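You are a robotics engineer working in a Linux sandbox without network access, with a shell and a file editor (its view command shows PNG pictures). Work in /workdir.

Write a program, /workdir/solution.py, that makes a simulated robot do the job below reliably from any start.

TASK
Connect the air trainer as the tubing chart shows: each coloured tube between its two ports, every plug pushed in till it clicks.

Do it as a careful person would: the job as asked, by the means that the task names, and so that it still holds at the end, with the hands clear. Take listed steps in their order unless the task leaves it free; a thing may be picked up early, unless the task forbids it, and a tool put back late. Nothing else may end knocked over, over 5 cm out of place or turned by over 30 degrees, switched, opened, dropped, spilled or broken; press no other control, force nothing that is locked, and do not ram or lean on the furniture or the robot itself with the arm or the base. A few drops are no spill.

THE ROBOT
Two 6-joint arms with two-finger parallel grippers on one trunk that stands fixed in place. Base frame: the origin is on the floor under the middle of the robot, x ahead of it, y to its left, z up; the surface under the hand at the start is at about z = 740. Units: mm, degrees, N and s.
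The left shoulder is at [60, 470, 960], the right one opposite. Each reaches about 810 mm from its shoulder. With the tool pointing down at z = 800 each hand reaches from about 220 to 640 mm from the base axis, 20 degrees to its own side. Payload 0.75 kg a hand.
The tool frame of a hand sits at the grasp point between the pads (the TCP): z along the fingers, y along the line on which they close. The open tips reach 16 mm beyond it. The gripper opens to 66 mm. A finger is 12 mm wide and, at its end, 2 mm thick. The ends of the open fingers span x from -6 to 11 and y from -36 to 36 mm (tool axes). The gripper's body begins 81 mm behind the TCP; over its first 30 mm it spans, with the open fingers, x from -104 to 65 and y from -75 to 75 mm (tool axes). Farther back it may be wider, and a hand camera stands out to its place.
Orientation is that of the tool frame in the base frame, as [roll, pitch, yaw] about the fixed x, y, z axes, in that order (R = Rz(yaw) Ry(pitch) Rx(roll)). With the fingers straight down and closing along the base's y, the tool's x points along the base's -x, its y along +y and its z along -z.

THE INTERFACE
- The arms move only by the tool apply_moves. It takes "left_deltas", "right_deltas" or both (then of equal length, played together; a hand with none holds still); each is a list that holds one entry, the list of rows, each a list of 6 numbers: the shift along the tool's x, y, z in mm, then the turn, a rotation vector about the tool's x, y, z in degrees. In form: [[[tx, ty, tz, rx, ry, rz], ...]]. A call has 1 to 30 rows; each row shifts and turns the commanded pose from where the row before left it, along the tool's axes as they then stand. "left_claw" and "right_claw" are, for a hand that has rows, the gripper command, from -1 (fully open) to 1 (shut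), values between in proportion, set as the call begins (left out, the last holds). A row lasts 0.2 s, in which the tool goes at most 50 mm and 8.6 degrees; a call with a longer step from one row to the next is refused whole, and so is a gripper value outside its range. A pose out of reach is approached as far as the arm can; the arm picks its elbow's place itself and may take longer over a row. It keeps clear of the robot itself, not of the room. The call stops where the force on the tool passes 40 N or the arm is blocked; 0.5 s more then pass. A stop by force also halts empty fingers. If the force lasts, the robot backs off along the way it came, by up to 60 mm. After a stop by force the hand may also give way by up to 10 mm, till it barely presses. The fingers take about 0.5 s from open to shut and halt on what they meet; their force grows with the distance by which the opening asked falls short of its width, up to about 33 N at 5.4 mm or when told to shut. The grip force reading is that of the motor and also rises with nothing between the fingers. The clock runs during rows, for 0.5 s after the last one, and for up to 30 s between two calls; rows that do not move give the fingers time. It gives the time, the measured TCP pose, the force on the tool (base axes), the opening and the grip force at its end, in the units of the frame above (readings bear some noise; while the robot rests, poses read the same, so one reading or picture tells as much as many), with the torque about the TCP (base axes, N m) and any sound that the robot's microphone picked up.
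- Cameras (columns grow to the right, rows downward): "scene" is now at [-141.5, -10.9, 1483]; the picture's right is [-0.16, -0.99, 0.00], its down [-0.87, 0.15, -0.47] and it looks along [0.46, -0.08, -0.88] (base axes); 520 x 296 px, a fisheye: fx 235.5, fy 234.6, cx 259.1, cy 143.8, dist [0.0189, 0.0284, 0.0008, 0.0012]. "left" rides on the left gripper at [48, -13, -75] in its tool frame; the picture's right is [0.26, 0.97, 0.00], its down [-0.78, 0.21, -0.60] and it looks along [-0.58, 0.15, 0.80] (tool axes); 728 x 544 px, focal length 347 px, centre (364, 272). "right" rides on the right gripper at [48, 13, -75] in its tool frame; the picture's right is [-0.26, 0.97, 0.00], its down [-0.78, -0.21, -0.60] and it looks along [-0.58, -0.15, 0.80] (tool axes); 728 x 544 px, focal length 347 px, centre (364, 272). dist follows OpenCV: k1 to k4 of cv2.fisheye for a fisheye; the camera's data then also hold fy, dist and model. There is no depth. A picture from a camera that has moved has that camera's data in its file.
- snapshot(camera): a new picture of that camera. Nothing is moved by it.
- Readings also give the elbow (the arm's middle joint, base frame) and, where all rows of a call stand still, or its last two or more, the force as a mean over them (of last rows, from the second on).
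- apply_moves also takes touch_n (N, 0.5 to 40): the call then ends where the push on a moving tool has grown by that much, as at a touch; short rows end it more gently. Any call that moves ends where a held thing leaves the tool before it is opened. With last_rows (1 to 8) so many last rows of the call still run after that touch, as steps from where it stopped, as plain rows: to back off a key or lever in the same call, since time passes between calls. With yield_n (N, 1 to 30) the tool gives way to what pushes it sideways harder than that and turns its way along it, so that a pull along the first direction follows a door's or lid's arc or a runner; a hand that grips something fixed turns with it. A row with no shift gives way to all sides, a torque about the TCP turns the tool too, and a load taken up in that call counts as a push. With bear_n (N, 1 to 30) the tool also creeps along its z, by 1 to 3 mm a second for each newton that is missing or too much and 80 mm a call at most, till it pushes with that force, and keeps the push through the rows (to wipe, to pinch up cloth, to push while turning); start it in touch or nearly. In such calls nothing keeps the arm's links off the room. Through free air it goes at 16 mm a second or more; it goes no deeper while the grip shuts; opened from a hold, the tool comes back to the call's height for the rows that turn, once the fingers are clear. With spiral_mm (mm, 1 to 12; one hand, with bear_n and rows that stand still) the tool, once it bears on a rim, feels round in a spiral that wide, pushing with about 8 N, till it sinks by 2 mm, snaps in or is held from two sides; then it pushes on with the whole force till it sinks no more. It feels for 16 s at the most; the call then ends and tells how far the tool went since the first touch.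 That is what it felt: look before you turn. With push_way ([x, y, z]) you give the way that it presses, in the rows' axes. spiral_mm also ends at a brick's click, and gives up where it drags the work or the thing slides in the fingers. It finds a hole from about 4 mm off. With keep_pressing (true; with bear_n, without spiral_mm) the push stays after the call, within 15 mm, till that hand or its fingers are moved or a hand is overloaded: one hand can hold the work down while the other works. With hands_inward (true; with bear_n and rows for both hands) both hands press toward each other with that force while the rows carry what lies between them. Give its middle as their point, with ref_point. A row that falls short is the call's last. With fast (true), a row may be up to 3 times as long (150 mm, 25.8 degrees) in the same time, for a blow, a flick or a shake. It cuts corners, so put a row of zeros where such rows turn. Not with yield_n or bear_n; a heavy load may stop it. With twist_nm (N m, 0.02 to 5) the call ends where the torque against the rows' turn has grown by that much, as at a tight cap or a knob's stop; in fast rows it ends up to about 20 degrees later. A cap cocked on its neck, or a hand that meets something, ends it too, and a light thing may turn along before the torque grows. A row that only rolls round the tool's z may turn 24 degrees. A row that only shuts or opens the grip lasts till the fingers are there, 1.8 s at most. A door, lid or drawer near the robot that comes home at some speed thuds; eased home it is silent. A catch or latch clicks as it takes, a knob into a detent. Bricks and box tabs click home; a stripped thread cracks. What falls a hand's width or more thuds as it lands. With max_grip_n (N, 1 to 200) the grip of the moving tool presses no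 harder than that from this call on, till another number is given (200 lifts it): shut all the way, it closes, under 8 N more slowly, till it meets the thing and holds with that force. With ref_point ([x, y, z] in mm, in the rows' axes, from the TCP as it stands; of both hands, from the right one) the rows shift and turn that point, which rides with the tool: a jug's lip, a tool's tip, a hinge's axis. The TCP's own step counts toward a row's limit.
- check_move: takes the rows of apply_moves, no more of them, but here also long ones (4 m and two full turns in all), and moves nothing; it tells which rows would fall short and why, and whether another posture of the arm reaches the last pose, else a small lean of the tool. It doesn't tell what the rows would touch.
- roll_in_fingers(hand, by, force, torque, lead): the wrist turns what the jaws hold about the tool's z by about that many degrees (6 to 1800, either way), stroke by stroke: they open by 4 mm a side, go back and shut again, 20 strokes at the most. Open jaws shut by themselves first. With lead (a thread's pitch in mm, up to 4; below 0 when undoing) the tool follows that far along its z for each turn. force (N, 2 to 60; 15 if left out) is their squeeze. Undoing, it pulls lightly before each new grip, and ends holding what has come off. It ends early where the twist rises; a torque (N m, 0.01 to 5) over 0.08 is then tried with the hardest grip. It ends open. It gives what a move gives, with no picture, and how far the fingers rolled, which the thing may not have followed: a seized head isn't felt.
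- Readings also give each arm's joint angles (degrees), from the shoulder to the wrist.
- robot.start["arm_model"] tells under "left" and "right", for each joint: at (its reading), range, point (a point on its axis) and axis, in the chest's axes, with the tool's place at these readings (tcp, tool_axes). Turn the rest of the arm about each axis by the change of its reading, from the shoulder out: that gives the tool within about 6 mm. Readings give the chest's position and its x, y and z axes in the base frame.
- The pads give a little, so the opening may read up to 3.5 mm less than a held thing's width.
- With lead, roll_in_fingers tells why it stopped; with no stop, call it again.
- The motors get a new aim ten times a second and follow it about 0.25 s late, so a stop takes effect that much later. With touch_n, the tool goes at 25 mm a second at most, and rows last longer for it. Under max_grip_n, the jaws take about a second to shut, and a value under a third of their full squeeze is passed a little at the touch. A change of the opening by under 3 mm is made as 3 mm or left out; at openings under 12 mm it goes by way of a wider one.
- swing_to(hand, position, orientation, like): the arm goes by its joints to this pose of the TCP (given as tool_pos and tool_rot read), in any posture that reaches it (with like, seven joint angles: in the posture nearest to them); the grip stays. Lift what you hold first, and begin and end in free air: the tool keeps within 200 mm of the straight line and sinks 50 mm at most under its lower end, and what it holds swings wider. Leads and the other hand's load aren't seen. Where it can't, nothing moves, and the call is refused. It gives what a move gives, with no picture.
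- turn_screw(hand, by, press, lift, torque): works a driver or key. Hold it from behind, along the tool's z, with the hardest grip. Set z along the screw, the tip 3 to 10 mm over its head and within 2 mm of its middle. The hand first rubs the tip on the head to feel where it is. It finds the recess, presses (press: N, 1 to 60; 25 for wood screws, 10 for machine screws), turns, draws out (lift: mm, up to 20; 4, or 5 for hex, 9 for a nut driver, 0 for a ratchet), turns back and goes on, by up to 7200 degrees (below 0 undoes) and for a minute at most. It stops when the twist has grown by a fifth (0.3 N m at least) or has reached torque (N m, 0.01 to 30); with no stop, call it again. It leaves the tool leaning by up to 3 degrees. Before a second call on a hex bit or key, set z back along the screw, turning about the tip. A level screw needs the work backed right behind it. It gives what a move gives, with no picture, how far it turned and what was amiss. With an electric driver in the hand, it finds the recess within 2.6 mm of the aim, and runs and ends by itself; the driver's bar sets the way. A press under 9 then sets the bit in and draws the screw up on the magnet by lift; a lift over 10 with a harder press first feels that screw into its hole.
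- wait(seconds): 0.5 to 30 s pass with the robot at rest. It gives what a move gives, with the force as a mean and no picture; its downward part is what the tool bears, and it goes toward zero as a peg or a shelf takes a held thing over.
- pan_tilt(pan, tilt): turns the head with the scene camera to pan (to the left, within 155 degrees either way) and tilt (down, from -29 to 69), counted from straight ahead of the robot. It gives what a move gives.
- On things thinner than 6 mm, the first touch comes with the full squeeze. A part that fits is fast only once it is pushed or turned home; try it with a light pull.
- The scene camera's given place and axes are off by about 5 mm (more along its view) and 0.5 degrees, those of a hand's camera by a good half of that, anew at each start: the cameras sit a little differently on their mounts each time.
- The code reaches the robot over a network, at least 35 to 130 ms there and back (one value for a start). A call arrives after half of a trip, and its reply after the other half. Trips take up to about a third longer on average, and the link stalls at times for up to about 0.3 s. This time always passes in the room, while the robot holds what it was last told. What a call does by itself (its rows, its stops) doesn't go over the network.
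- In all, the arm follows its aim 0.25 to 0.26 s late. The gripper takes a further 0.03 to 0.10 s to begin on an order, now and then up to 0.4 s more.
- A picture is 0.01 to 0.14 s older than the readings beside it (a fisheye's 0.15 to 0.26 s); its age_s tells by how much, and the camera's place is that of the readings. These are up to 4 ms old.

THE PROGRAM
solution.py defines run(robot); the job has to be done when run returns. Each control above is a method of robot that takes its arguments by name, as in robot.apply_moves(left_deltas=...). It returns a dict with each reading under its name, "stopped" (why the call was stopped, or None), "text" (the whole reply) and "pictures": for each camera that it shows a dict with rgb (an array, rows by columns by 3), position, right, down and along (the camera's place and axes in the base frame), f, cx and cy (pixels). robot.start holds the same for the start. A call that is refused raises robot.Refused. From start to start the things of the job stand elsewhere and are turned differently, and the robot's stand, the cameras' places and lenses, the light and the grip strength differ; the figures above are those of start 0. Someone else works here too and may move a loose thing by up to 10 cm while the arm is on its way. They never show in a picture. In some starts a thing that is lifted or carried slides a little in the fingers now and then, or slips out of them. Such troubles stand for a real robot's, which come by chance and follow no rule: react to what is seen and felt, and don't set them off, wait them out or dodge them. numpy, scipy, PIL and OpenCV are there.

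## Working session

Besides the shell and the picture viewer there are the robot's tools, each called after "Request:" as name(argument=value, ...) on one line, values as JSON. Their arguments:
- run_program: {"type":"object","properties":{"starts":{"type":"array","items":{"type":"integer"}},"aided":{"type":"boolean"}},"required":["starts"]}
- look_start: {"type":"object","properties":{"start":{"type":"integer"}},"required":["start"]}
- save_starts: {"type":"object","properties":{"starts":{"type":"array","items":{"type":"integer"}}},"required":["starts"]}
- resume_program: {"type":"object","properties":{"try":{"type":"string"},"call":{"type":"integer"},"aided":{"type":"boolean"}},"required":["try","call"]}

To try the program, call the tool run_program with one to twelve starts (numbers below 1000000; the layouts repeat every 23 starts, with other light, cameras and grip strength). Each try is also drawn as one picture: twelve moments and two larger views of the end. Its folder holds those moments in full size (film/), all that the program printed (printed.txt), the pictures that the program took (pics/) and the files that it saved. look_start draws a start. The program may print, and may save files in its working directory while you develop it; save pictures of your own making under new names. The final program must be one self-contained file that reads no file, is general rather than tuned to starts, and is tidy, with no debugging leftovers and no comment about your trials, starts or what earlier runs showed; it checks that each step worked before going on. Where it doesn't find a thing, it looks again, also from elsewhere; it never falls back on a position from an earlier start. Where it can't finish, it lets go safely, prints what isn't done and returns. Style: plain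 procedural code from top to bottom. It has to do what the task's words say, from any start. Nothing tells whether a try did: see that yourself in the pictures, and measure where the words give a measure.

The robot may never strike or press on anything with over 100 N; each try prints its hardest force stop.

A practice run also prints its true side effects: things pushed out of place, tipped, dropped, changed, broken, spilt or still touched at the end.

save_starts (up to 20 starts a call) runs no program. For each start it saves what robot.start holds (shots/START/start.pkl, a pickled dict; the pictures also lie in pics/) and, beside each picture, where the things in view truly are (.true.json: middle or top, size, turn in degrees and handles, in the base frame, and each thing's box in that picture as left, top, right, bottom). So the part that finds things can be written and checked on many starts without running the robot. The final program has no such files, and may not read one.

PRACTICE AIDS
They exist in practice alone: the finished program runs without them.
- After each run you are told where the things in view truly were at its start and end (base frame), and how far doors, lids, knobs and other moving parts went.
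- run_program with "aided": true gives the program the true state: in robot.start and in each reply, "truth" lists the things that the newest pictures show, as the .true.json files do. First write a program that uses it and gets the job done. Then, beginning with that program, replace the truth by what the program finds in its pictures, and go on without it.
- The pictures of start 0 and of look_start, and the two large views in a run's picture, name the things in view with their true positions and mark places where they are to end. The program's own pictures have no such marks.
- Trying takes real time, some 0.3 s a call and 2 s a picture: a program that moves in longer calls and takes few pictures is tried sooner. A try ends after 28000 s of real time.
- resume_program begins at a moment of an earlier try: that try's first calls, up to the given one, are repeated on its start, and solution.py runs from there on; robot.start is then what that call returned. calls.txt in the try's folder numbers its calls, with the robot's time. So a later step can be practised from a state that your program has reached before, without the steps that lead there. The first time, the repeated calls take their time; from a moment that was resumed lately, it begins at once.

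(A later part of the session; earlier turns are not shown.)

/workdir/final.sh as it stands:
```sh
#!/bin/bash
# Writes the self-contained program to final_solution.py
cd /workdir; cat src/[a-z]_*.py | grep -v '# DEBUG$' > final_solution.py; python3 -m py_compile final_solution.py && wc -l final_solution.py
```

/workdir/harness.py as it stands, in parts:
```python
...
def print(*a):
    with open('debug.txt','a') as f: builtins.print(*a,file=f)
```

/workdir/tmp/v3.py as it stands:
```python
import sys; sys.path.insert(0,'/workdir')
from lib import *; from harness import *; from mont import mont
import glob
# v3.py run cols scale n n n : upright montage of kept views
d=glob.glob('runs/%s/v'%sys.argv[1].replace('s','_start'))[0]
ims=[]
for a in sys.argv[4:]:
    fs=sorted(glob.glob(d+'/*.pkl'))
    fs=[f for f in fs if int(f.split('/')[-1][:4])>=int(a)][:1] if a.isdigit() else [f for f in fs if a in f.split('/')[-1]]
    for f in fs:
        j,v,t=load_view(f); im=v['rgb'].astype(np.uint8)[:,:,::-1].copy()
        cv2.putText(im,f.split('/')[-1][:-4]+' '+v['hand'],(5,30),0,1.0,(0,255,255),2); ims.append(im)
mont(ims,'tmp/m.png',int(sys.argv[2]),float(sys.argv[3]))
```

Request:
run_program(starts=[106,107,108,109,110,111,112,113,114,115,116,117])

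```text
start 106: the program ran to its end; ended at 599 s after 493 calls; force stops 0; side effects: none; picture: runs/075_start106/film.png
truly, at the start (base frame, mm): red link tube middle [300.0, 28.0, 743.0]; red tube plug middle [449.0, 41.0, 747.0], turned -115.0 degrees; red tube plug middle [385.0, -95.0, 747.0], turned -115.0 degrees; green link tube middle [359.0, 209.0, 743.0]; green tube plug middle [446.0, 247.0, 747.0], turned -87.0 degrees; green tube plug middle [449.0, 179.0, 747.0], turned -87.0 degrees; yellow link tube middle [370.0, -351.0, 743.0]; yellow tube plug middle [461.0, -325.0, 747.0], turned -95.0 degrees; yellow tube plug middle [455.0, -393.0, 747.0], turned -95.0 degrees; blue link tube middle [335.0, 320.0, 743.0]; blue tube plug middle [430.0, 351.0, 747.0], turned -92.0 degrees; blue tube plug middle [428.0, 283.0, 747.0], turned -92.0 degrees; orange link tube middle [347.0, -150.0, 743.0]; orange tube plug middle [451.0, -109.0, 747.0], turned -86.0 degrees; orange tube plug middle [455.0, -177.0, 747.0], turned -86.0 degrees; start valve button middle [567.0, 113.0, 830.0], slid to -0.0 (shut 0.0, open 5.0)
truly, at the end (base frame, mm): red link tube middle [402.0, 117.0, 757.0]; red tube plug middle [509.0, 272.0, 780.0], turned -90.0 degrees; green link tube middle [422.0, 179.0, 767.0]; green tube plug middle [509.0, 218.0, 780.0], turned -90.0 degrees; green tube plug middle [509.0, 138.0, 780.0], turned -91.0 degrees; yellow link tube middle [422.0, 48.0, 769.0]; yellow tube plug middle [509.0, 87.0, 780.0], turned -90.0 degrees; yellow tube plug middle [509.0, 9.0, 780.0], turned -90.0 degrees; blue link tube middle [419.0, -141.0, 765.0]; blue tube plug middle [509.0, -197.0, 780.0], turned -90.0 degrees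; orange link tube middle [412.0, -216.0, 761.0]; orange tube plug middle [509.0, -303.0, 780.0], turned -90.0 degrees
truly, parts that move: start valve button slides from 0 (shut) to 5 (open) mm: -0 at the start, -0 to -0 on the way, -0 at the end
FILLED 10  {'   shift': 2, 'back 0': 1, 'CHART': 1}

start 107: the program ran to its end; ended at 556 s after 468 calls; force stops 0; side effects: none; picture: runs/075_start107/film.png
truly, at the start (base frame, mm): red link tube middle [276.0, -49.0, 743.0]; red tube plug middle [390.0, 48.0, 747.0], turned -79.0 degrees; red tube plug middle [417.0, -99.0, 747.0], turned -79.0 degrees; green link tube middle [335.0, 148.0, 743.0]; green tube plug middle [398.0, 220.0, 747.0], turned -62.0 degrees; green tube plug middle [429.0, 159.0, 747.0], turned -62.0 degrees; yellow link tube middle [340.0, -288.0, 743.0]; yellow tube plug middle [434.0, -271.0, 747.0], turned -101.0 degrees; yellow tube plug middle [421.0, -338.0, 747.0], turned -101.0 degrees; blue link tube middle [395.0, 381.0, 743.0]; blue tube plug middle [492.0, 403.0, 747.0], turned -97.0 degrees; blue tube plug middle [484.0, 336.0, 747.0], turned -97.0 degrees; orange link tube middle [362.0, -176.0, 743.0]; orange tube plug middle [469.0, -147.0, 747.0], turned -93.0 degrees; orange tube plug middle [466.0, -215.0, 747.0], turned -93.0 degrees; start valve button middle [567.0, 113.0, 830.0], slid to -0.0 (shut 0.0, open 5.0)
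truly, at the end (base frame, mm): red link tube middle [402.0, 117.0, 757.0]; red tube plug middle [509.0, 272.0, 780.0], turned -90.0 degrees; green link tube middle [422.0, 179.0, 767.0]; green tube plug middle [509.0, 218.0, 780.0], turned -90.0 degrees; green tube plug middle [509.0, 138.0, 780.0], turned -90.0 degrees; yellow link tube middle [422.0, 48.0, 768.0]; yellow tube plug middle [509.0, 87.0, 780.0], turned -90.0 degrees; yellow tube plug middle [509.0, 9.0, 780.0], turned -91.0 degrees; blue link tube middle [419.0, -141.0, 766.0]; blue tube plug middle [509.0, -197.0, 780.0], turned -90.0 degrees; orange link tube middle [412.0, -216.0, 761.0]; orange tube plug middle [509.0, -303.0, 780.0], turned -90.0 degrees; start valve button middle [567.0, 113.0, 830.0], slid to -0.0 (shut 0.0, open 5.0)
truly, parts that move: start valve button slides from 0 (shut) to 5 (open) mm: -0 at the start, -0 to -0 on the way, -0 at the end
FILLED 10  {'   shift': 2, 'CHART': 1}

start 108: the program ran to its end; ended at 623 s after 493 calls; force stops 0; side effects: none; picture: runs/075_start108/film.png
truly, at the start (base frame, mm): red link tube middle [321.0, 65.0, 743.0]; red tube plug middle [446.0, 148.0, 747.0], turned -87.0 degrees; green link tube middle [363.0, 266.0, 743.0]; green tube plug middle [451.0, 300.0, 747.0], turned -90.0 degrees; green tube plug middle [451.0, 231.0, 747.0], turned -90.0 degrees; yellow link tube middle [266.0, -205.0, 743.0]; yellow tube plug middle [362.0, -210.0, 747.0], turned -112.0 degrees; yellow tube plug middle [332.0, -272.0, 747.0], turned -114.0 degrees; blue link tube middle [328.0, 392.0, 743.0]; blue tube plug middle [414.0, 443.0, 747.0], turned -79.0 degrees; blue tube plug middle [427.0, 376.0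, 747.0], turned -79.0 degrees; orange link tube middle [273.0, -114.0, 743.0]; orange tube plug middle [374.0, -70.0, 747.0], turned -80.0 degrees; orange tube plug middle [384.0, -136.0, 747.0], turned -90.0 degrees; start valve button middle [567.0, 163.0, 830.0], slid to -0.0 (shut 0.0, open 5.0)
truly, at the end (base frame, mm): red link tube middle [403.0, 167.0, 757.0]; red tube plug middle [509.0, 322.0, 780.0], turned -90.0 degrees; red tube plug middle [509.0, 13.0, 780.0], turned -90.0 degrees; green link tube middle [422.0, 229.0, 765.0]; green tube plug middle [509.0, 268.0, 780.0], turned -91.0 degrees; green tube plug middle [509.0, 188.0, 780.0], turned -90.0 degrees; yellow link tube middle [423.0, 99.0, 766.0]; yellow tube plug middle [509.0, 137.0, 780.0], turned -90.0 degrees; yellow tube plug middle [509.0, 59.0, 780.0], turned -90.0 degrees; blue link tube middle [419.0, -89.0, 765.0]; blue tube plug middle [509.0, -33.0, 780.0], turned -90.0 degrees; blue tube plug middle [510.0, -147.0, 780.0], turned -90.0 degrees; orange link tube middle [412.0, -166.0, 761.0]; orange tube plug middle [509.0, -79.0, 780.0], turned -90.0 degrees; orange tube plug middle [509.0, -253.0, 780.0], turned -90.0 degrees
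truly, parts that move: start valve button slides from 0 (shut) to 5 (open) mm: -0 at the start, -0 to -0 on the way, -0 at the end
FILLED 10  {'FAILED shift': 1, '   shift': 3, 'LOST': 1, 'CHART': 1}

start 109: the program ran to its end; ended at 676 s after 527 calls; force stops 0; side effects: none; picture: runs/075_start109/film.png
truly, at the start (base frame, mm): red link tube middle [279.0, 132.0, 743.0]; red tube plug middle [418.0, 187.0, 747.0], turned -98.0 degrees; red tube plug middle [396.0, 39.0, 747.0], turned -98.0 degrees; green link tube middle [242.0, 302.0, 743.0]; green tube plug middle [336.0, 304.0, 747.0], turned -110.0 degrees; green tube plug middle [314.0, 240.0, 747.0], turned -110.0 degrees; yellow link tube middle [275.0, -198.0, 745.0]; yellow tube plug middle [357.0, -154.0, 748.0], turned -82.0 degrees; yellow tube plug middle [369.0, -217.0, 747.0], turned -84.0 degrees; blue link tube middle [306.0, 439.0, 743.0]; blue tube plug middle [387.0, 497.0, 747.0], turned -74.0 degrees; blue tube plug middle [405.0, 432.0, 747.0], turned -74.0 degrees; orange link tube middle [302.0, -125.0, 743.0]; orange tube plug middle [380.0, -45.0, 747.0], turned -60.0 degrees; orange tube plug middle [413.0, -105.0, 747.0], turned -63.0 degrees; start valve button middle [517.0, 213.0, 830.0], slid to -0.0 (shut 0.0, open 5.0)
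truly, at the end (base frame, mm): red link tube middle [353.0, 216.0, 757.0]; red tube plug middle [459.0, 63.0, 780.0], turned -90.0 degrees; green link tube middle [372.0, 278.0, 767.0]; green tube plug middle [459.0, 318.0, 780.0], turned -90.0 degrees; green tube plug middle [459.0, 238.0, 780.0], turned -89.0 degrees; yellow link tube middle [372.0, 148.0, 769.0]; yellow tube plug middle [459.0, 187.0, 780.0], turned -90.0 degrees; yellow tube plug middle [459.0, 109.0, 780.0], turned -90.0 degrees; blue link tube middle [368.0, -38.0, 770.0]; blue tube plug middle [459.0, 17.0, 780.0], turned -90.0 degrees; blue tube plug middle [459.0, -97.0, 780.0], turned -90.0 degrees; orange link tube middle [362.0, -116.0, 761.0]; orange tube plug middle [459.0, -29.0, 780.0], turned -90.0 degrees; orange tube plug middle [459.0, -203.0, 780.0], turned -90.0 degrees; start valve button middle [517.0, 213.0, 830.0], slid to -0.0 (shut 0.0, open 5.0)
truly, parts that move: start valve button slides from 0 (shut) to 5 (open) mm: -0 at the start, -0 to -0 on the way, -0 at the end
FILLED 10  {'   shift': 2, '   draw': 1, 'CHART': 1, 'BACKWARD': 1}

start 110: the program ran to its end; ended at 665 s after 534 calls; force stops 0; side effects: none; picture: runs/075_start110/film.png
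truly, at the start (base frame, mm): red link tube middle [264.0, 134.0, 743.0]; red tube plug middle [406.0, 179.0, 747.0], turned -103.0 degrees; red tube plug middle [373.0, 33.0, 747.0], turned -103.0 degrees; green link tube middle [384.0, 307.0, 745.0]; green tube plug middle [478.0, 306.0, 748.0], turned -113.0 degrees; green tube plug middle [455.0, 243.0, 747.0], turned -110.0 degrees; yellow link tube middle [235.0, -84.0, 745.0]; yellow tube plug middle [328.0, -73.0, 747.0], turned -103.0 degrees; yellow tube plug middle [314.0, -135.0, 747.0], turned -103.0 degrees; blue link tube middle [330.0, 373.0, 744.0]; blue tube plug middle [405.0, 442.0, 747.0], turned -68.0 degrees; blue tube plug middle [425.0, 381.0, 748.0], turned -61.0 degrees; orange link tube middle [294.0, -48.0, 743.0]; orange tube plug middle [406.0, -56.0, 747.0], turned -112.0 degrees; orange tube plug middle [379.0, -119.0, 747.0], turned -111.0 degrees; start valve button middle [567.0, 213.0, 830.0], slid to -0.0 (shut 0.0, open 5.0)
truly, at the end (base frame, mm): red link tube middle [402.0, 218.0, 758.0]; red tube plug middle [509.0, 63.0, 780.0], turned -90.0 degrees; green link tube middle [423.0, 278.0, 764.0]; green tube plug middle [509.0, 318.0, 780.0], turned -90.0 degrees; green tube plug middle [509.0, 238.0, 780.0], turned -90.0 degrees; yellow link tube middle [422.0, 149.0, 768.0]; yellow tube plug middle [509.0, 187.0, 780.0], turned -91.0 degrees; yellow tube plug middle [509.0, 109.0, 780.0], turned -90.0 degrees; blue link tube middle [418.0, -40.0, 768.0]; blue tube plug middle [509.0, 17.0, 780.0], turned -90.0 degrees; blue tube plug middle [509.0, -97.0, 780.0], turned -89.0 degrees; orange link tube middle [428.0, -126.0, 765.0]; orange tube plug middle [509.0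, -29.0, 780.0], turned -89.0 degrees; orange tube plug middle [509.0, -203.0, 780.0], turned -90.0 degrees
truly, parts that move: start valve button slides from 0 (shut) to 5 (open) mm: -0 at the start, -0 to -0 on the way, -0 at the end
FILLED 10  {'FAILED stuck': 2, 'FAILED missed': 1, '   shift': 2, 'back 0': 1, 'COVERED': 2, '   draw': 1, 'SIDESTEP': 1, 'CHART': 1}

start 111: the program ran to its end; ended at 714 s after 567 calls; force stops 0; side effects: none; picture: runs/075_start111/film.png
truly, at the start (base frame, mm): red link tube middle [312.0, 17.0, 743.0]; red tube plug middle [474.0, 38.0, 747.0], turned -124.0 degrees; red tube plug middle [390.0, -86.0, 747.0], turned -124.0 degrees; green link tube middle [295.0, 109.0, 743.0]; green tube plug middle [364.0, 174.0, 747.0], turned -68.0 degrees; green tube plug middle [390.0, 111.0, 747.0], turned -68.0 degrees; yellow link tube middle [369.0, -385.0, 743.0]; yellow tube plug middle [462.0, -369.0, 747.0], turned -101.0 degrees; yellow tube plug middle [449.0, -436.0, 747.0], turned -101.0 degrees; blue link tube middle [385.0, 163.0, 743.0]; blue tube plug middle [474.0, 209.0, 747.0], turned -83.0 degrees; blue tube plug middle [483.0, 141.0, 747.0], turned -83.0 degrees; orange link tube middle [301.0, -271.0, 743.0]; orange tube plug middle [380.0, -192.0, 747.0], turned -63.0 degrees; orange tube plug middle [411.0, -252.0, 747.0], turned -63.0 degrees; start valve button middle [567.0, 63.0, 830.0], slid to -0.0 (shut 0.0, open 5.0)
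truly, at the end (base frame, mm): red link tube middle [405.0, 56.0, 757.0]; red tube plug middle [509.0, 222.0, 780.0], turned -90.0 degrees; green link tube middle [422.0, 129.0, 767.0]; green tube plug middle [509.0, 168.0, 780.0], turned -90.0 degrees; green tube plug middle [509.0, 88.0, 780.0], turned -90.0 degrees; yellow link tube middle [422.0, -1.0, 770.0]; yellow tube plug middle [509.0, 37.0, 780.0], turned -90.0 degrees; yellow tube plug middle [509.0, -41.0, 780.0], turned -90.0 degrees; blue link tube middle [419.0, -191.0, 765.0]; blue tube plug middle [509.0, -247.0, 780.0], turned -90.0 degrees; orange link tube middle [412.0, -266.0, 761.0]; orange tube plug middle [509.0, -179.0, 780.0], turned -90.0 degrees; orange tube plug middle [509.0, -353.0, 780.0], turned -90.0 degrees
truly, parts that move: start valve button slides from 0 (shut) to 5 (open) mm: -0 at the start, -0 to -0 on the way, -0 at the end
FILLED 10  {'FAILED stuck': 1, 'FAILED missed': 1, 'FAILED pinch': 1, '   shift': 3, '   draw': 1, 'SIDESTEP': 2, 'CHART': 1}

start 112: the program ran to its end; ended at 574 s after 485 calls; force stops 0; side effects: none; picture: runs/075_start112/film.png
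truly, at the start (base frame, mm): red link tube middle [291.0, 89.0, 743.0]; red tube plug middle [440.0, 96.0, 747.0], turned -117.0 degrees; red tube plug middle [371.0, -37.0, 747.0], turned -117.0 degrees; green link tube middle [298.0, 170.0, 745.0]; green tube plug middle [379.0, 220.0, 747.0], turned -78.0 degrees; green tube plug middle [392.0, 154.0, 748.0], turned -79.0 degrees; yellow link tube middle [263.0, -225.0, 743.0]; yellow tube plug middle [354.0, -247.0, 747.0], turned -123.0 degrees; yellow tube plug middle [324.0, -295.0, 747.0], turned -119.0 degrees; blue link tube middle [260.0, 244.0, 743.0]; blue tube plug middle [320.0, 324.0, 747.0], turned -57.0 degrees; blue tube plug middle [357.0, 268.0, 747.0], turned -57.0 degrees; orange link tube middle [347.0, -178.0, 743.0]; orange tube plug middle [463.0, -167.0, 747.0], turned -102.0 degrees; orange tube plug middle [440.0, -233.0, 747.0], turned -99.0 degrees; start valve button middle [567.0, 113.0, 830.0], slid to -0.0 (shut 0.0, open 5.0)
truly, at the end (base frame, mm): red link tube middle [402.0, 118.0, 757.0]; red tube plug middle [509.0, 272.0, 780.0], turned -90.0 degrees; green link tube middle [422.0, 178.0, 767.0]; green tube plug middle [509.0, 218.0, 780.0], turned -90.0 degrees; green tube plug middle [509.0, 138.0, 780.0], turned -90.0 degrees; yellow link tube middle [422.0, 49.0, 770.0]; yellow tube plug middle [509.0, 87.0, 780.0], turned -91.0 degrees; yellow tube plug middle [509.0, 9.0, 780.0], turned -90.0 degrees; blue link tube middle [419.0, -141.0, 765.0]; blue tube plug middle [509.0, -197.0, 780.0], turned -90.0 degrees; orange link tube middle [412.0, -216.0, 761.0]; orange tube plug middle [509.0, -303.0, 780.0], turned -90.0 degrees
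truly, parts that move: start valve button slides from 0 (shut) to 5 (open) mm: -0 at the start, -0 to -0 on the way, -0 at the end
FILLED 10  {'   shift': 2, 'CHART': 1}

start 113: the program ran to its end; ended at 658 s after 531 calls; force stops 0; side effects: none; picture: runs/075_start113/film.png
truly, at the start (base frame, mm): red link tube middle [308.0, 202.0, 743.0]; red tube plug middle [468.0, 245.0, 747.0], turned -119.0 degrees; red tube plug middle [395.0, 114.0, 747.0], turned -119.0 degrees; green link tube middle [274.0, 285.0, 743.0]; green tube plug middle [337.0, 356.0, 747.0], turned -62.0 degrees; green tube plug middle [368.0, 296.0, 747.0], turned -62.0 degrees; yellow link tube middle [391.0, -218.0, 743.0]; yellow tube plug middle [462.0, -155.0, 747.0], turned -70.0 degrees; blue link tube middle [321.0, 507.0, 743.0]; blue tube plug middle [419.0, 490.0, 747.0], turned -120.0 degrees; blue tube plug middle [385.0, 431.0, 747.0], turned -120.0 degrees; orange link tube middle [351.0, 63.0, 743.0]; orange tube plug middle [459.0, 34.0, 747.0], turned -122.0 degrees; orange tube plug middle [422.0, -23.0, 747.0], turned -122.0 degrees; start valve button middle [567.0, 263.0, 830.0], slid to -0.0 (shut 0.0, open 5.0)
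truly, at the end (base frame, mm): red link tube middle [407.0, 253.0, 757.0]; red tube plug middle [509.0, 113.0, 780.0], turned -90.0 degrees; green link tube middle [422.0, 329.0, 767.0]; green tube plug middle [509.0, 368.0, 780.0], turned -90.0 degrees; green tube plug middle [509.0, 288.0, 780.0], turned -90.0 degrees; yellow link tube middle [422.0, 198.0, 770.0]; yellow tube plug middle [509.0, 237.0, 780.0], turned -90.0 degrees; yellow tube plug middle [509.0, 159.0, 780.0], turned -90.0 degrees; blue link tube middle [419.0, 8.0, 765.0]; blue tube plug middle [509.0, 67.0, 780.0], turned -90.0 degrees; blue tube plug middle [509.0, -47.0, 780.0], turned -90.0 degrees; orange link tube middle [412.0, -65.0, 761.0]; orange tube plug middle [509.0, 21.0, 780.0], turned -90.0 degrees
truly, parts that move: start valve button slides from 0 (shut) to 5 (open) mm: -0 at the start, -0 to -0 on the way, -0 at the end
FILLED 10  {'FAILED stuck': 1, '   shift': 2, '   draw': 1, 'SIDESTEP': 2, 'CHART': 1}

start 114: the program ran to its end; ended at 597 s after 473 calls; force stops 0; side effects: none; picture: runs/075_start114/film.png
truly, at the start (base frame, mm): red link tube middle [285.0, 154.0, 743.0]; red tube plug middle [431.0, 185.0, 747.0], turned -108.0 degrees; red tube plug middle [385.0, 42.0, 747.0], turned -108.0 degrees; green link tube middle [286.0, 186.0, 744.0]; green tube plug middle [372.0, 230.0, 748.0], turned -82.0 degrees; green tube plug middle [377.0, 163.0, 747.0], turned -83.0 degrees; yellow link tube middle [256.0, -72.0, 743.0]; yellow tube plug middle [351.0, -74.0, 747.0], turned -112.0 degrees; yellow tube plug middle [326.0, -137.0, 747.0], turned -112.0 degrees; blue link tube middle [364.0, 396.0, 743.0]; blue tube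 plug middle [443.0, 458.0, 747.0], turned -72.0 degrees; blue tube plug middle [464.0, 393.0, 747.0], turned -72.0 degrees; orange link tube middle [346.0, -40.0, 744.0]; orange tube plug middle [457.0, -21.0, 747.0], turned -102.0 degrees; orange tube plug middle [443.0, -88.0, 747.0], turned -102.0 degrees; tubing chart middle [750.0, -21.0, 873.0], turned -89.0 degrees
truly, at the end (base frame, mm): red link tube middle [402.0, 217.0, 757.0]; red tube plug middle [509.0, 63.0, 780.0], turned -90.0 degrees; green link tube middle [422.0, 279.0, 767.0]; green tube plug middle [509.0, 318.0, 780.0], turned -91.0 degrees; green tube plug middle [509.0, 238.0, 780.0], turned -90.0 degrees; yellow link tube middle [422.0, 147.0, 770.0]; yellow tube plug middle [509.0, 187.0, 780.0], turned -90.0 degrees; yellow tube plug middle [509.0, 109.0, 780.0], turned -91.0 degrees; blue link tube middle [419.0, -40.0, 768.0]; blue tube plug middle [509.0, 17.0, 780.0], turned -90.0 degrees; blue tube plug middle [509.0, -97.0, 780.0], turned -90.0 degrees; orange link tube middle [413.0, -120.0, 759.0]; orange tube plug middle [509.0, -29.0, 780.0], turned -90.0 degrees; orange tube plug middle [509.0, -203.0, 780.0], turned -90.0 degrees; start valve button middle [567.0, 213.0, 830.0], slid to -0.0 (shut 0.0, open 5.0)
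truly, parts that move: start valve button slides from 0 (shut) to 5 (open) mm: -0 at the start, -0 to -0 on the way, -0 at the end
FILLED 10  {'   shift': 2, 'CHART': 1}

start 115: the program ran to its end; ended at 569 s after 465 calls; force stops 0; side effects: none; picture: runs/075_start115/film.png
truly, at the start (base frame, mm): red link tube middle [329.0, 30.0, 743.0]; red tube plug middle [478.0, 41.0, 747.0], turned -116.0 degrees; red tube plug middle [412.0, -94.0, 747.0], turned -116.0 degrees; green link tube middle [380.0, 177.0, 743.0]; green tube plug middle [474.0, 191.0, 747.0], turned -103.0 degrees; green tube plug middle [459.0, 124.0, 747.0], turned -102.0 degrees; yellow link tube middle [259.0, -236.0, 745.0]; yellow tube plug middle [351.0, -213.0, 748.0], turned -97.0 degrees; yellow tube plug middle [344.0, -279.0, 748.0], turned -96.0 degrees; blue link tube middle [309.0, 319.0, 743.0]; blue tube plug middle [409.0, 313.0, 747.0], turned -113.0 degrees; blue tube plug middle [382.0, 251.0, 747.0], turned -113.0 degrees; orange link tube middle [326.0, -229.0, 743.0]; orange tube plug middle [405.0, -149.0, 747.0], turned -62.0 degrees; orange tube plug middle [436.0, -209.0, 747.0], turned -62.0 degrees; start valve button middle [567.0, 63.0, 830.0], slid to -0.0 (shut 0.0, open 5.0)
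truly, at the end (base frame, mm): red link tube middle [403.0, 68.0, 757.0]; red tube plug middle [509.0, 222.0, 780.0], turned -90.0 degrees; green link tube middle [422.0, 128.0, 767.0]; green tube plug middle [509.0, 168.0, 780.0], turned -90.0 degrees; green tube plug middle [509.0, 88.0, 780.0], turned -90.0 degrees; yellow link tube middle [422.0, -2.0, 769.0]; yellow tube plug middle [509.0, 37.0, 780.0], turned -90.0 degrees; yellow tube plug middle [509.0, -41.0, 780.0], turned -90.0 degrees; blue link tube middle [419.0, -190.0, 764.0]; blue tube plug middle [509.0, -247.0, 780.0], turned -90.0 degrees; orange link tube middle [412.0, -265.0, 761.0]; orange tube plug middle [509.0, -179.0, 780.0], turned -90.0 degrees; orange tube plug middle [509.0, -353.0, 780.0], turned -90.0 degrees
truly, parts that move: start valve button slides from 0 (shut) to 5 (open) mm: -0 at the start, -0 to -0 on the way, -0 at the end
FILLED 10  {'   shift': 2, 'CHART': 1}

start 116: the program ran to its end; ended at 665 s after 514 calls; force stops 0; side effects: none; picture: runs/075_start116/film.png
truly, at the start (base frame, mm): red link tube middle [309.0, 86.0, 743.0]; red tube plug middle [423.0, 183.0, 747.0], turned -80.0 degrees; red tube plug middle [450.0, 35.0, 747.0], turned -80.0 degrees; green link tube middle [362.0, 308.0, 745.0]; green tube plug middle [451.0, 337.0, 747.0], turned -94.0 degrees; green tube plug middle [450.0, 268.0, 747.0], turned -93.0 degrees; yellow link tube middle [295.0, -225.0, 743.0]; yellow tube plug middle [373.0, -172.0, 747.0], turned -77.0 degrees; yellow tube plug middle [389.0, -238.0, 747.0], turned -77.0 degrees; blue link tube middle [370.0, 386.0, 744.0]; blue tube plug middle [448.0, 455.0, 747.0], turned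 -64.0 degrees; blue tube plug middle [463.0, 392.0, 748.0], turned -65.0 degrees; orange link tube middle [287.0, -1.0, 744.0]; orange tube plug middle [382.0, 59.0, 747.0], turned -76.0 degrees; orange tube plug middle [399.0, -7.0, 747.0], turned -75.0 degrees; start valve button middle [567.0, 213.0, 830.0], slid to -0.0 (shut 0.0, open 5.0)
truly, at the end (base frame, mm): red link tube middle [403.0, 218.0, 757.0]; red tube plug middle [509.0, 63.0, 780.0], turned -90.0 degrees; green link tube middle [422.0, 279.0, 767.0]; green tube plug middle [509.0, 318.0, 780.0], turned -90.0 degrees; green tube plug middle [509.0, 238.0, 780.0], turned -90.0 degrees; yellow link tube middle [423.0, 148.0, 767.0]; yellow tube plug middle [509.0, 187.0, 780.0], turned -90.0 degrees; yellow tube plug middle [509.0, 109.0, 780.0], turned -90.0 degrees; blue link tube middle [419.0, -42.0, 772.0]; blue tube plug middle [509.0, -97.0, 780.0], turned 90.0 degrees; blue tube plug middle [509.0, 17.0, 780.0], turned 90.0 degrees; orange link tube middle [412.0, -116.0, 765.0]; orange tube plug middle [509.0, -203.0, 780.0], turned 90.0 degrees; orange tube plug middle [510.0, -29.0, 780.0], turned 90.0 degrees; start valve button middle [567.0, 213.0, 830.0], slid to -0.0 (shut 0.0, open 5.0)
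truly, parts that move: start valve button slides from 0 (shut) to 5 (open) mm: -0 at the start, -0 to -0 on the way, -0 at the end
FILLED 10  {'   shift': 3, 'CHART': 1}

start 117: the program ran to its end; ended at 603 s after 500 calls; force stops 0; side effects: none; picture: runs/075_start117/film.png
truly, at the start (base frame, mm): red link tube middle [332.0, 32.0, 743.0]; red tube plug middle [479.0, 58.0, 747.0], turned -110.0 degrees; red tube plug middle [428.0, -83.0, 747.0], turned -110.0 degrees; green link tube middle [363.0, 146.0, 743.0]; green tube plug middle [452.0, 178.0, 747.0], turned -91.0 degrees; green tube plug middle [451.0, 110.0, 747.0], turned -91.0 degrees; yellow link tube middle [322.0, -275.0, 743.0]; yellow tube plug middle [417.0, -265.0, 747.0], turned -105.0 degrees; yellow tube plug middle [399.0, -331.0, 747.0], turned -105.0 degrees; blue link tube middle [288.0, 344.0, 743.0]; blue tube plug middle [385.0, 369.0, 747.0], turned -96.0 degrees; blue tube plug middle [378.0, 301.0, 747.0], turned -96.0 degrees; orange link tube middle [291.0, -182.0, 743.0]; orange tube plug middle [392.0, -134.0, 747.0], turned -82.0 degrees; orange tube plug middle [401.0, -201.0, 747.0], turned -82.0 degrees; start valve button middle [567.0, 113.0, 830.0], slid to -0.0 (shut 0.0, open 5.0)
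truly, at the end (base frame, mm): red link tube middle [403.0, 117.0, 757.0]; red tube plug middle [509.0, 272.0, 780.0], turned -90.0 degrees; green link tube middle [422.0, 178.0, 767.0]; green tube plug middle [509.0, 218.0, 780.0], turned -90.0 degrees; green tube plug middle [509.0, 138.0, 780.0], turned -90.0 degrees; yellow link tube middle [423.0, 49.0, 766.0]; yellow tube plug middle [509.0, 87.0, 780.0], turned -91.0 degrees; yellow tube plug middle [509.0, 9.0, 780.0], turned -90.0 degrees; blue link tube middle [420.0, -143.0, 765.0]; blue tube plug middle [510.0, -197.0, 780.0], turned -89.0 degrees; orange link tube middle [412.0, -216.0, 761.0]; orange tube plug middle [510.0, -303.0, 780.0], turned -90.0 degrees
truly, parts that move: start valve button slides from 0 (shut) to 5 (open) mm: -0 at the start, -0 to -0 on the way, -0 at the end
FILLED 10  {'   shift': 2, '   draw': 1, 'SIDESTEP': 1, 'CHART': 2}
```

```bash
cd /workdir; grep -h strands runs/075_start*/debug.txt | sort | uniq -c | sort -rn; for s in 108 110 111; do echo == $s; grep -B14 -A1 -E "FAILED missed|LOST" runs/075_start$s/debug.txt | cut -c1-170; done; python3 tmp/v3.py 075s109 3 0.7 lay
```

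```text
      5    strands [2 2 2 2 2 2 2 2 2 2 2 2 2 2 2 2 2]
      4    strands [2 2 2 2 2 2 2 2 2 2 2 2 2 2 2 1 1]
      3    strands [2 2 2 2 2 2 2 2 2 2 2 2 2 2 2 2 1]
      2    strands [2 2 2 2 2 2 2 2 2 2 2 2 2 2 2 1 2]
      2    strands [2 2 2 2 2 2 2 2 2 2 2 2 2 2 2 0 0]
      1    strands [2 2 2 2 2 2 2 2 2 2 2 2 2 2 2 2 0]
      1    strands [2 2 2 2 2 2 2 2 2 2 2 2 2 2 2 1 0]
      1    strands [2 2 2 2 2 2 2 2 2 2 2 2 2 2 1 2 2]
      1    strands [2 2 2 2 2 2 2 2 2 2 2 2 2 2 1 2 1]
      1    strands [2 2 2 2 2 2 2 2 2 2 2 2 2 2 1 1 1]
      1    strands [2 2 2 2 2 2 2 2 2 2 2 2 1 2 2 2 2]
      1    strands [2 2 2 2 2 2 2 2 2 2 2 1 2 2 2 2 2]
      1    strands [2 2 2 2 2 2 2 2 2 2 2 1 1 2 2 2 2]
      1    strands [2 2 2 2 1 1 1 1 1 1 1 1 2 1 2 2 2]
      1    strands [1 1 1 1 1 1 1 1 1 0 0 1 1 1 1 1 1]
== 108
   near -2.5 [-2.3 -0.8 -0.5] [-3.3  5.   0.6]
   near 2.5 [ 2.  -0.4  0.1] [-4.8  4.8  1.2]
   seek 2.0 [3.8 0.2 0. ] [-2.8 -3.  -2. ]
   push 10.0 [0. 0.] [4.7 0.5 0.1] [-10.2   0.3  -3.4] [-0.1 -0.3 -0.1] 0
   push 11.0 [0. 0.] [7.8 0.8 0.3] [-10.5   1.1  -5.1] [-0.3 -0.6 -0. ] 0
   push 15.0 [0. 0.] [10.5  1.   0.2] [-20.5   6.   -2.5] [ 0.1 -0.2 -0.1] 0
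  [call 244]  snap
   push 19.0 [0. 0.] [15.1  1.1  0.6] [-25.3  11.   -1.7] [ 0.2 -0.1  0.2] 1
checkpoint c247 at call 247
yellow call 251 [(array([ 358., -207.,  747.]), -24, 3), (array([ 326., -282.,  747.]), -30, 4)] [(False, np.float64(28.4), 4, 'right', 28)]
   traced 47 plans 6 crossing 0
   shift right whole 128 [ 220.8 -176.5  743.6] 51 39 cost 2.9 to [428.9 -18.1 740.6]
   aside (array([ 0.4, -0.3,  0. ]), np.float64(3.0))
   shut 2.8 miss [-0.3 -0.7  1.  -0.4  0.2  0.1]
   LOST
   FAILED shift
== 110
blue call 427 [(array([459., -23., 749.]), 1, 8)] [(False, np.float64(0.8), 8, 'right', 28)]
   pick right [460.  -22.7 748.4] 0 change [ 1.  -0.2 -0.7  0.   0.  -0.9] match 0.99
   SIDESTEP [-0.  1.]
   shut 13.9 miss [-1.3  1.  -0.4 -0.1 -0.   0.2]
   grip [ 1.8  0.1  1.5 -0.5  2.8  0. ]
   line -38 True grip change [12.5  0.  -6.1 -0.5 -9.8 -0.2] tip [-26.2   1.   -4.2]
   line -24 True grip change [ 9.7  0.4 -6.4  0.  -1.8 -0.9] tip [-14.5   0.3 -10. ]
   near -2.5 [-3.   0.7 -0.1] [-5.2 -3.4  1.3]
   near 2.5 [ 1.2  0.7 -0.2] [-4.2 -3.1  0.2]
   seek 2.0 [ 18.  -13.5   3.2] [-0.9  0.1 -1.6]
   back 0 [17.7 -4.5  5.1] [-5.2 -4.9 -0.1]
   back 3 [10.1  4.4  4.6] [-0.1 -0.2  1.2]
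   back 5 [-3.9  8.3 -2.9] [1.4 2.  0.4]
   check [8] {8: 0.0, 7: 14.4}
   FAILED missed
checkpoint c464 at call 464
== 111
   push 11.0 [0. 0.] [ 4.2 -0.4 -0. ] [-12.9   2.   -5.3] [-0.2 -0.1 -0.3] 0
   push 11.0 [1.5 0. ] [ 4.4 -0.1  0.1] [-13.5   2.3  -6.1] [ 0.  -0.1  0. ] 0
   push 11.0 [-1.5  0. ] [10.1 -0.3  1.7] [-9.4 -3.  -0.8] [-0.2 -0.1  0.4] 0
   push 15.0 [-1.5  0. ] [10.3 -0.6  1.8] [-20.    4.4  -0.7] [ 0.1 -0.2 -0.3] 0
   push 19.0 [-1.5  0. ] [10.6 -0.7  1.8] [-23.    3.3  -1.4] [-0.1 -0.1 -0.3] 0
   push 22.0 [0. 0.] [13.  -0.8  1.3] [-27.6   5.7  -0.5] [-0.4 -0.3 -0.4] 0
  [call 108]  snap
   push 22.0 [0. 0.] [15.  -0.5  1.1] [-31.1   5.5  -0.7] [-0.2 -0.1  0.1] 1
checkpoint c111 at call 111
orange call 119 [(array([ 405., -257.,  753.]), 27, 9), (array([ 374., -197.,  753.]), 27, 7)] [(False, np.float64(2.1), 9, 'right', 13)]
   pick right [ 403.8 -257.7  749.5] 27 change [-1.3 -0.3 -3.4  0.   0.  -0.4] match 1.00
   shut 13.9 miss [-1.4 -0.4  0.4  0.   0.4 -0.1]
   grip [ 2.3  0.2  0.1  0.3 -0.2  0.4]
   check [9] {9: 0.0}
   FAILED missed
checkpoint c140 at call 140
```

View /workdir/tmp/m.png

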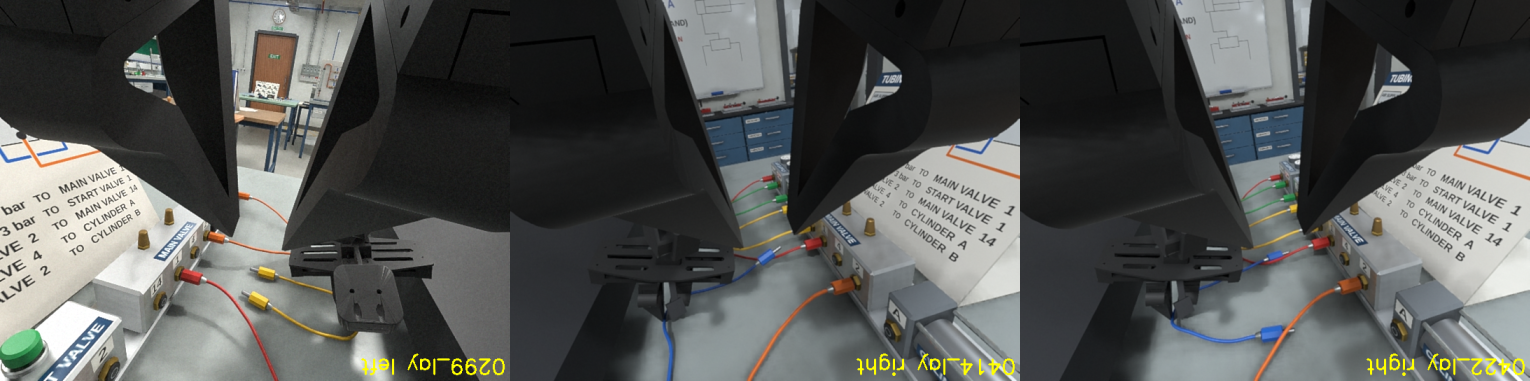

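```bash
cd /workdir && ./final.sh && awk 'length>120{print FILENAME":"FNR": "length}' final_solution.py; python3 -m pyflakes final_solution.py 2>&1 | head; python3 - <<'E'
import ast,re
src=open('final_solution.py').read(); t=ast.parse(src)
names=[n.name for n in t.body if isinstance(n,ast.FunctionDef)]+[x.id for n in t.body if isinstance(n,ast.Assign) for x in n.targets if isinstance(x,ast.Name)]
for n in names:
    if len(re.findall(r'\b'+n+r'\b',src))<2: print('unused',n)
for f in t.body:
    if isinstance(f,ast.FunctionDef):
        stores={x.id for x in ast.walk(f) if isinstance(x,ast.Name) and isinstance(x.ctx,ast.Store)}|{a.arg for a in f.args.args}
        loads={x.id for x in ast.walk(f) if isinstance(x,ast.Name) and isinstance(x.ctx,ast.Load)}
        u=stores-loads-{'_'}
        if u: print(f.name,u)
for k in set(re.findall(r'\["(\w+)"\]',src))|set(re.findall(r'"(\w+)":',src)):
    c=len(re.findall('"'+k+'"',src))+len(re.findall(r'\b'+k+'=',src))
    if c<2: print('key once',k)
E
grep -n -i -E "debug|harness|trial|start [0-9]|print\(" final_solution.py
```

```text
1861 final_solution.py
final_solution.py:243: 121
final_solution.py:311: 123
final_solution.py:516: 121
final_solution.py:777: 123
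final_solution.py:842: 133
final_solution.py:989: 122
final_solution.py:1660: 121
final_solution.py:1680: 123
python3.13: No module named pyflakes
key once arm_model
key once rings
key once f
key once text
key once along
key once cx
key once position
key once _claw
key once tcp
key once tool_axes
key once _deltas
key once stopped
key once at
key once down
key once cy
key once point
1827:        print("Broke off a step:", trouble)
1857:        print("Had to give up:", trouble)
1859:        print(f"Not done: no plug has clicked home in {PORTS[port]}.")
1861:        print("All five tubes are connected.")
```

```bash
cd /workdir && for n in 243 311 516 777 842 989 1660 1680; do sed -n ${n}p final_solution.py; done; grep -n '"rings"' src/*.py | cut -c1-120; grep -n "note_view\|\"plugs\"" src/*.py | cut -c1-150
```

```text
           "axes": axes / np.linalg.norm(axes, axis=1, keepdims=True), "points": np.array(model["point"], float)[JOINTS],
        lead = sliding * np.sign(angles - last) * FRICTION + (1 - sliding) * np.clip(lead, -0.8 * FRICTION, 0.8 * FRICTION)
    slope[..., 3] = -np.einsum("nij,nj->ni", by_camera[..., :3], np.cross(UP, points - trainer_pose(errors)[0])) * DEGREE
    grid = np.stack(np.broadcast_arrays(FERRULE_END - np.arange(-7.0, 12.0)[:, None], np.arange(-3.0, 3.1)[None], 1.0), -1)
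    start, *ends = hit_plane(view, project(view["lens"], view["camera"], np.array(points)), UP * (table_height(job) + height), UP)[0]
                noted.append({"plug": level(plug), "quality": quality, "covered": cover(view, colour, level(plug)) > 0.1})
        if stopped or job["clicks"] > clicks or not holds_plug(job, hand) or offset[0] > 22 or np.hypot(*offset[1:]) > 5:
            send_aims(job, hand, [pushing_aim(job, hand, at_port(job, port, depth - 4, roll), grip, (-force, 0, 0))], 10.0)
src/d_see.py:249:    view["rings"] = found
src/g_act.py:387:        print('   line', depth, port in view["rings"], 'grip change', difference(compose(invert(grip), 
src/e_survey.py:84:def note_view(job, view):
src/e_survey.py:88:            noted = job["plugs"][colour]
src/e_survey.py:93:                job["plugs"][colour] = sorted(noted, key=lambda note: -note["quality"])
src/e_survey.py:99:    hints = job["hints"][colour] + [note["plug"][0] for note in job["plugs"][colour]]
src/e_survey.py:103:    job["plugs"][colour], job["hints"][colour], doubted = [], [], []
src/e_survey.py:109:                note_view(job, view)
src/e_survey.py:111:            unsure = [note["plug"][0] for note in job["plugs"][colour][:wanted] if note["quality"] < 0.6
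src/e_survey.py:115:        if sum(note["quality"] > 0.3 for note in job["plugs"][colour]) >= wanted:
src/e_survey.py:117:    found = job["plugs"][colour][:wanted]
src/e_survey.py:125:    for notes in ("plugs", "hints", "tries"):
src/g_act.py:185:    job["plugs"][colour] = []
src/h_job.py:11:    job["plugs"][colour] = [note for note in job["plugs"][colour] if note["plug"] is not plug]
```

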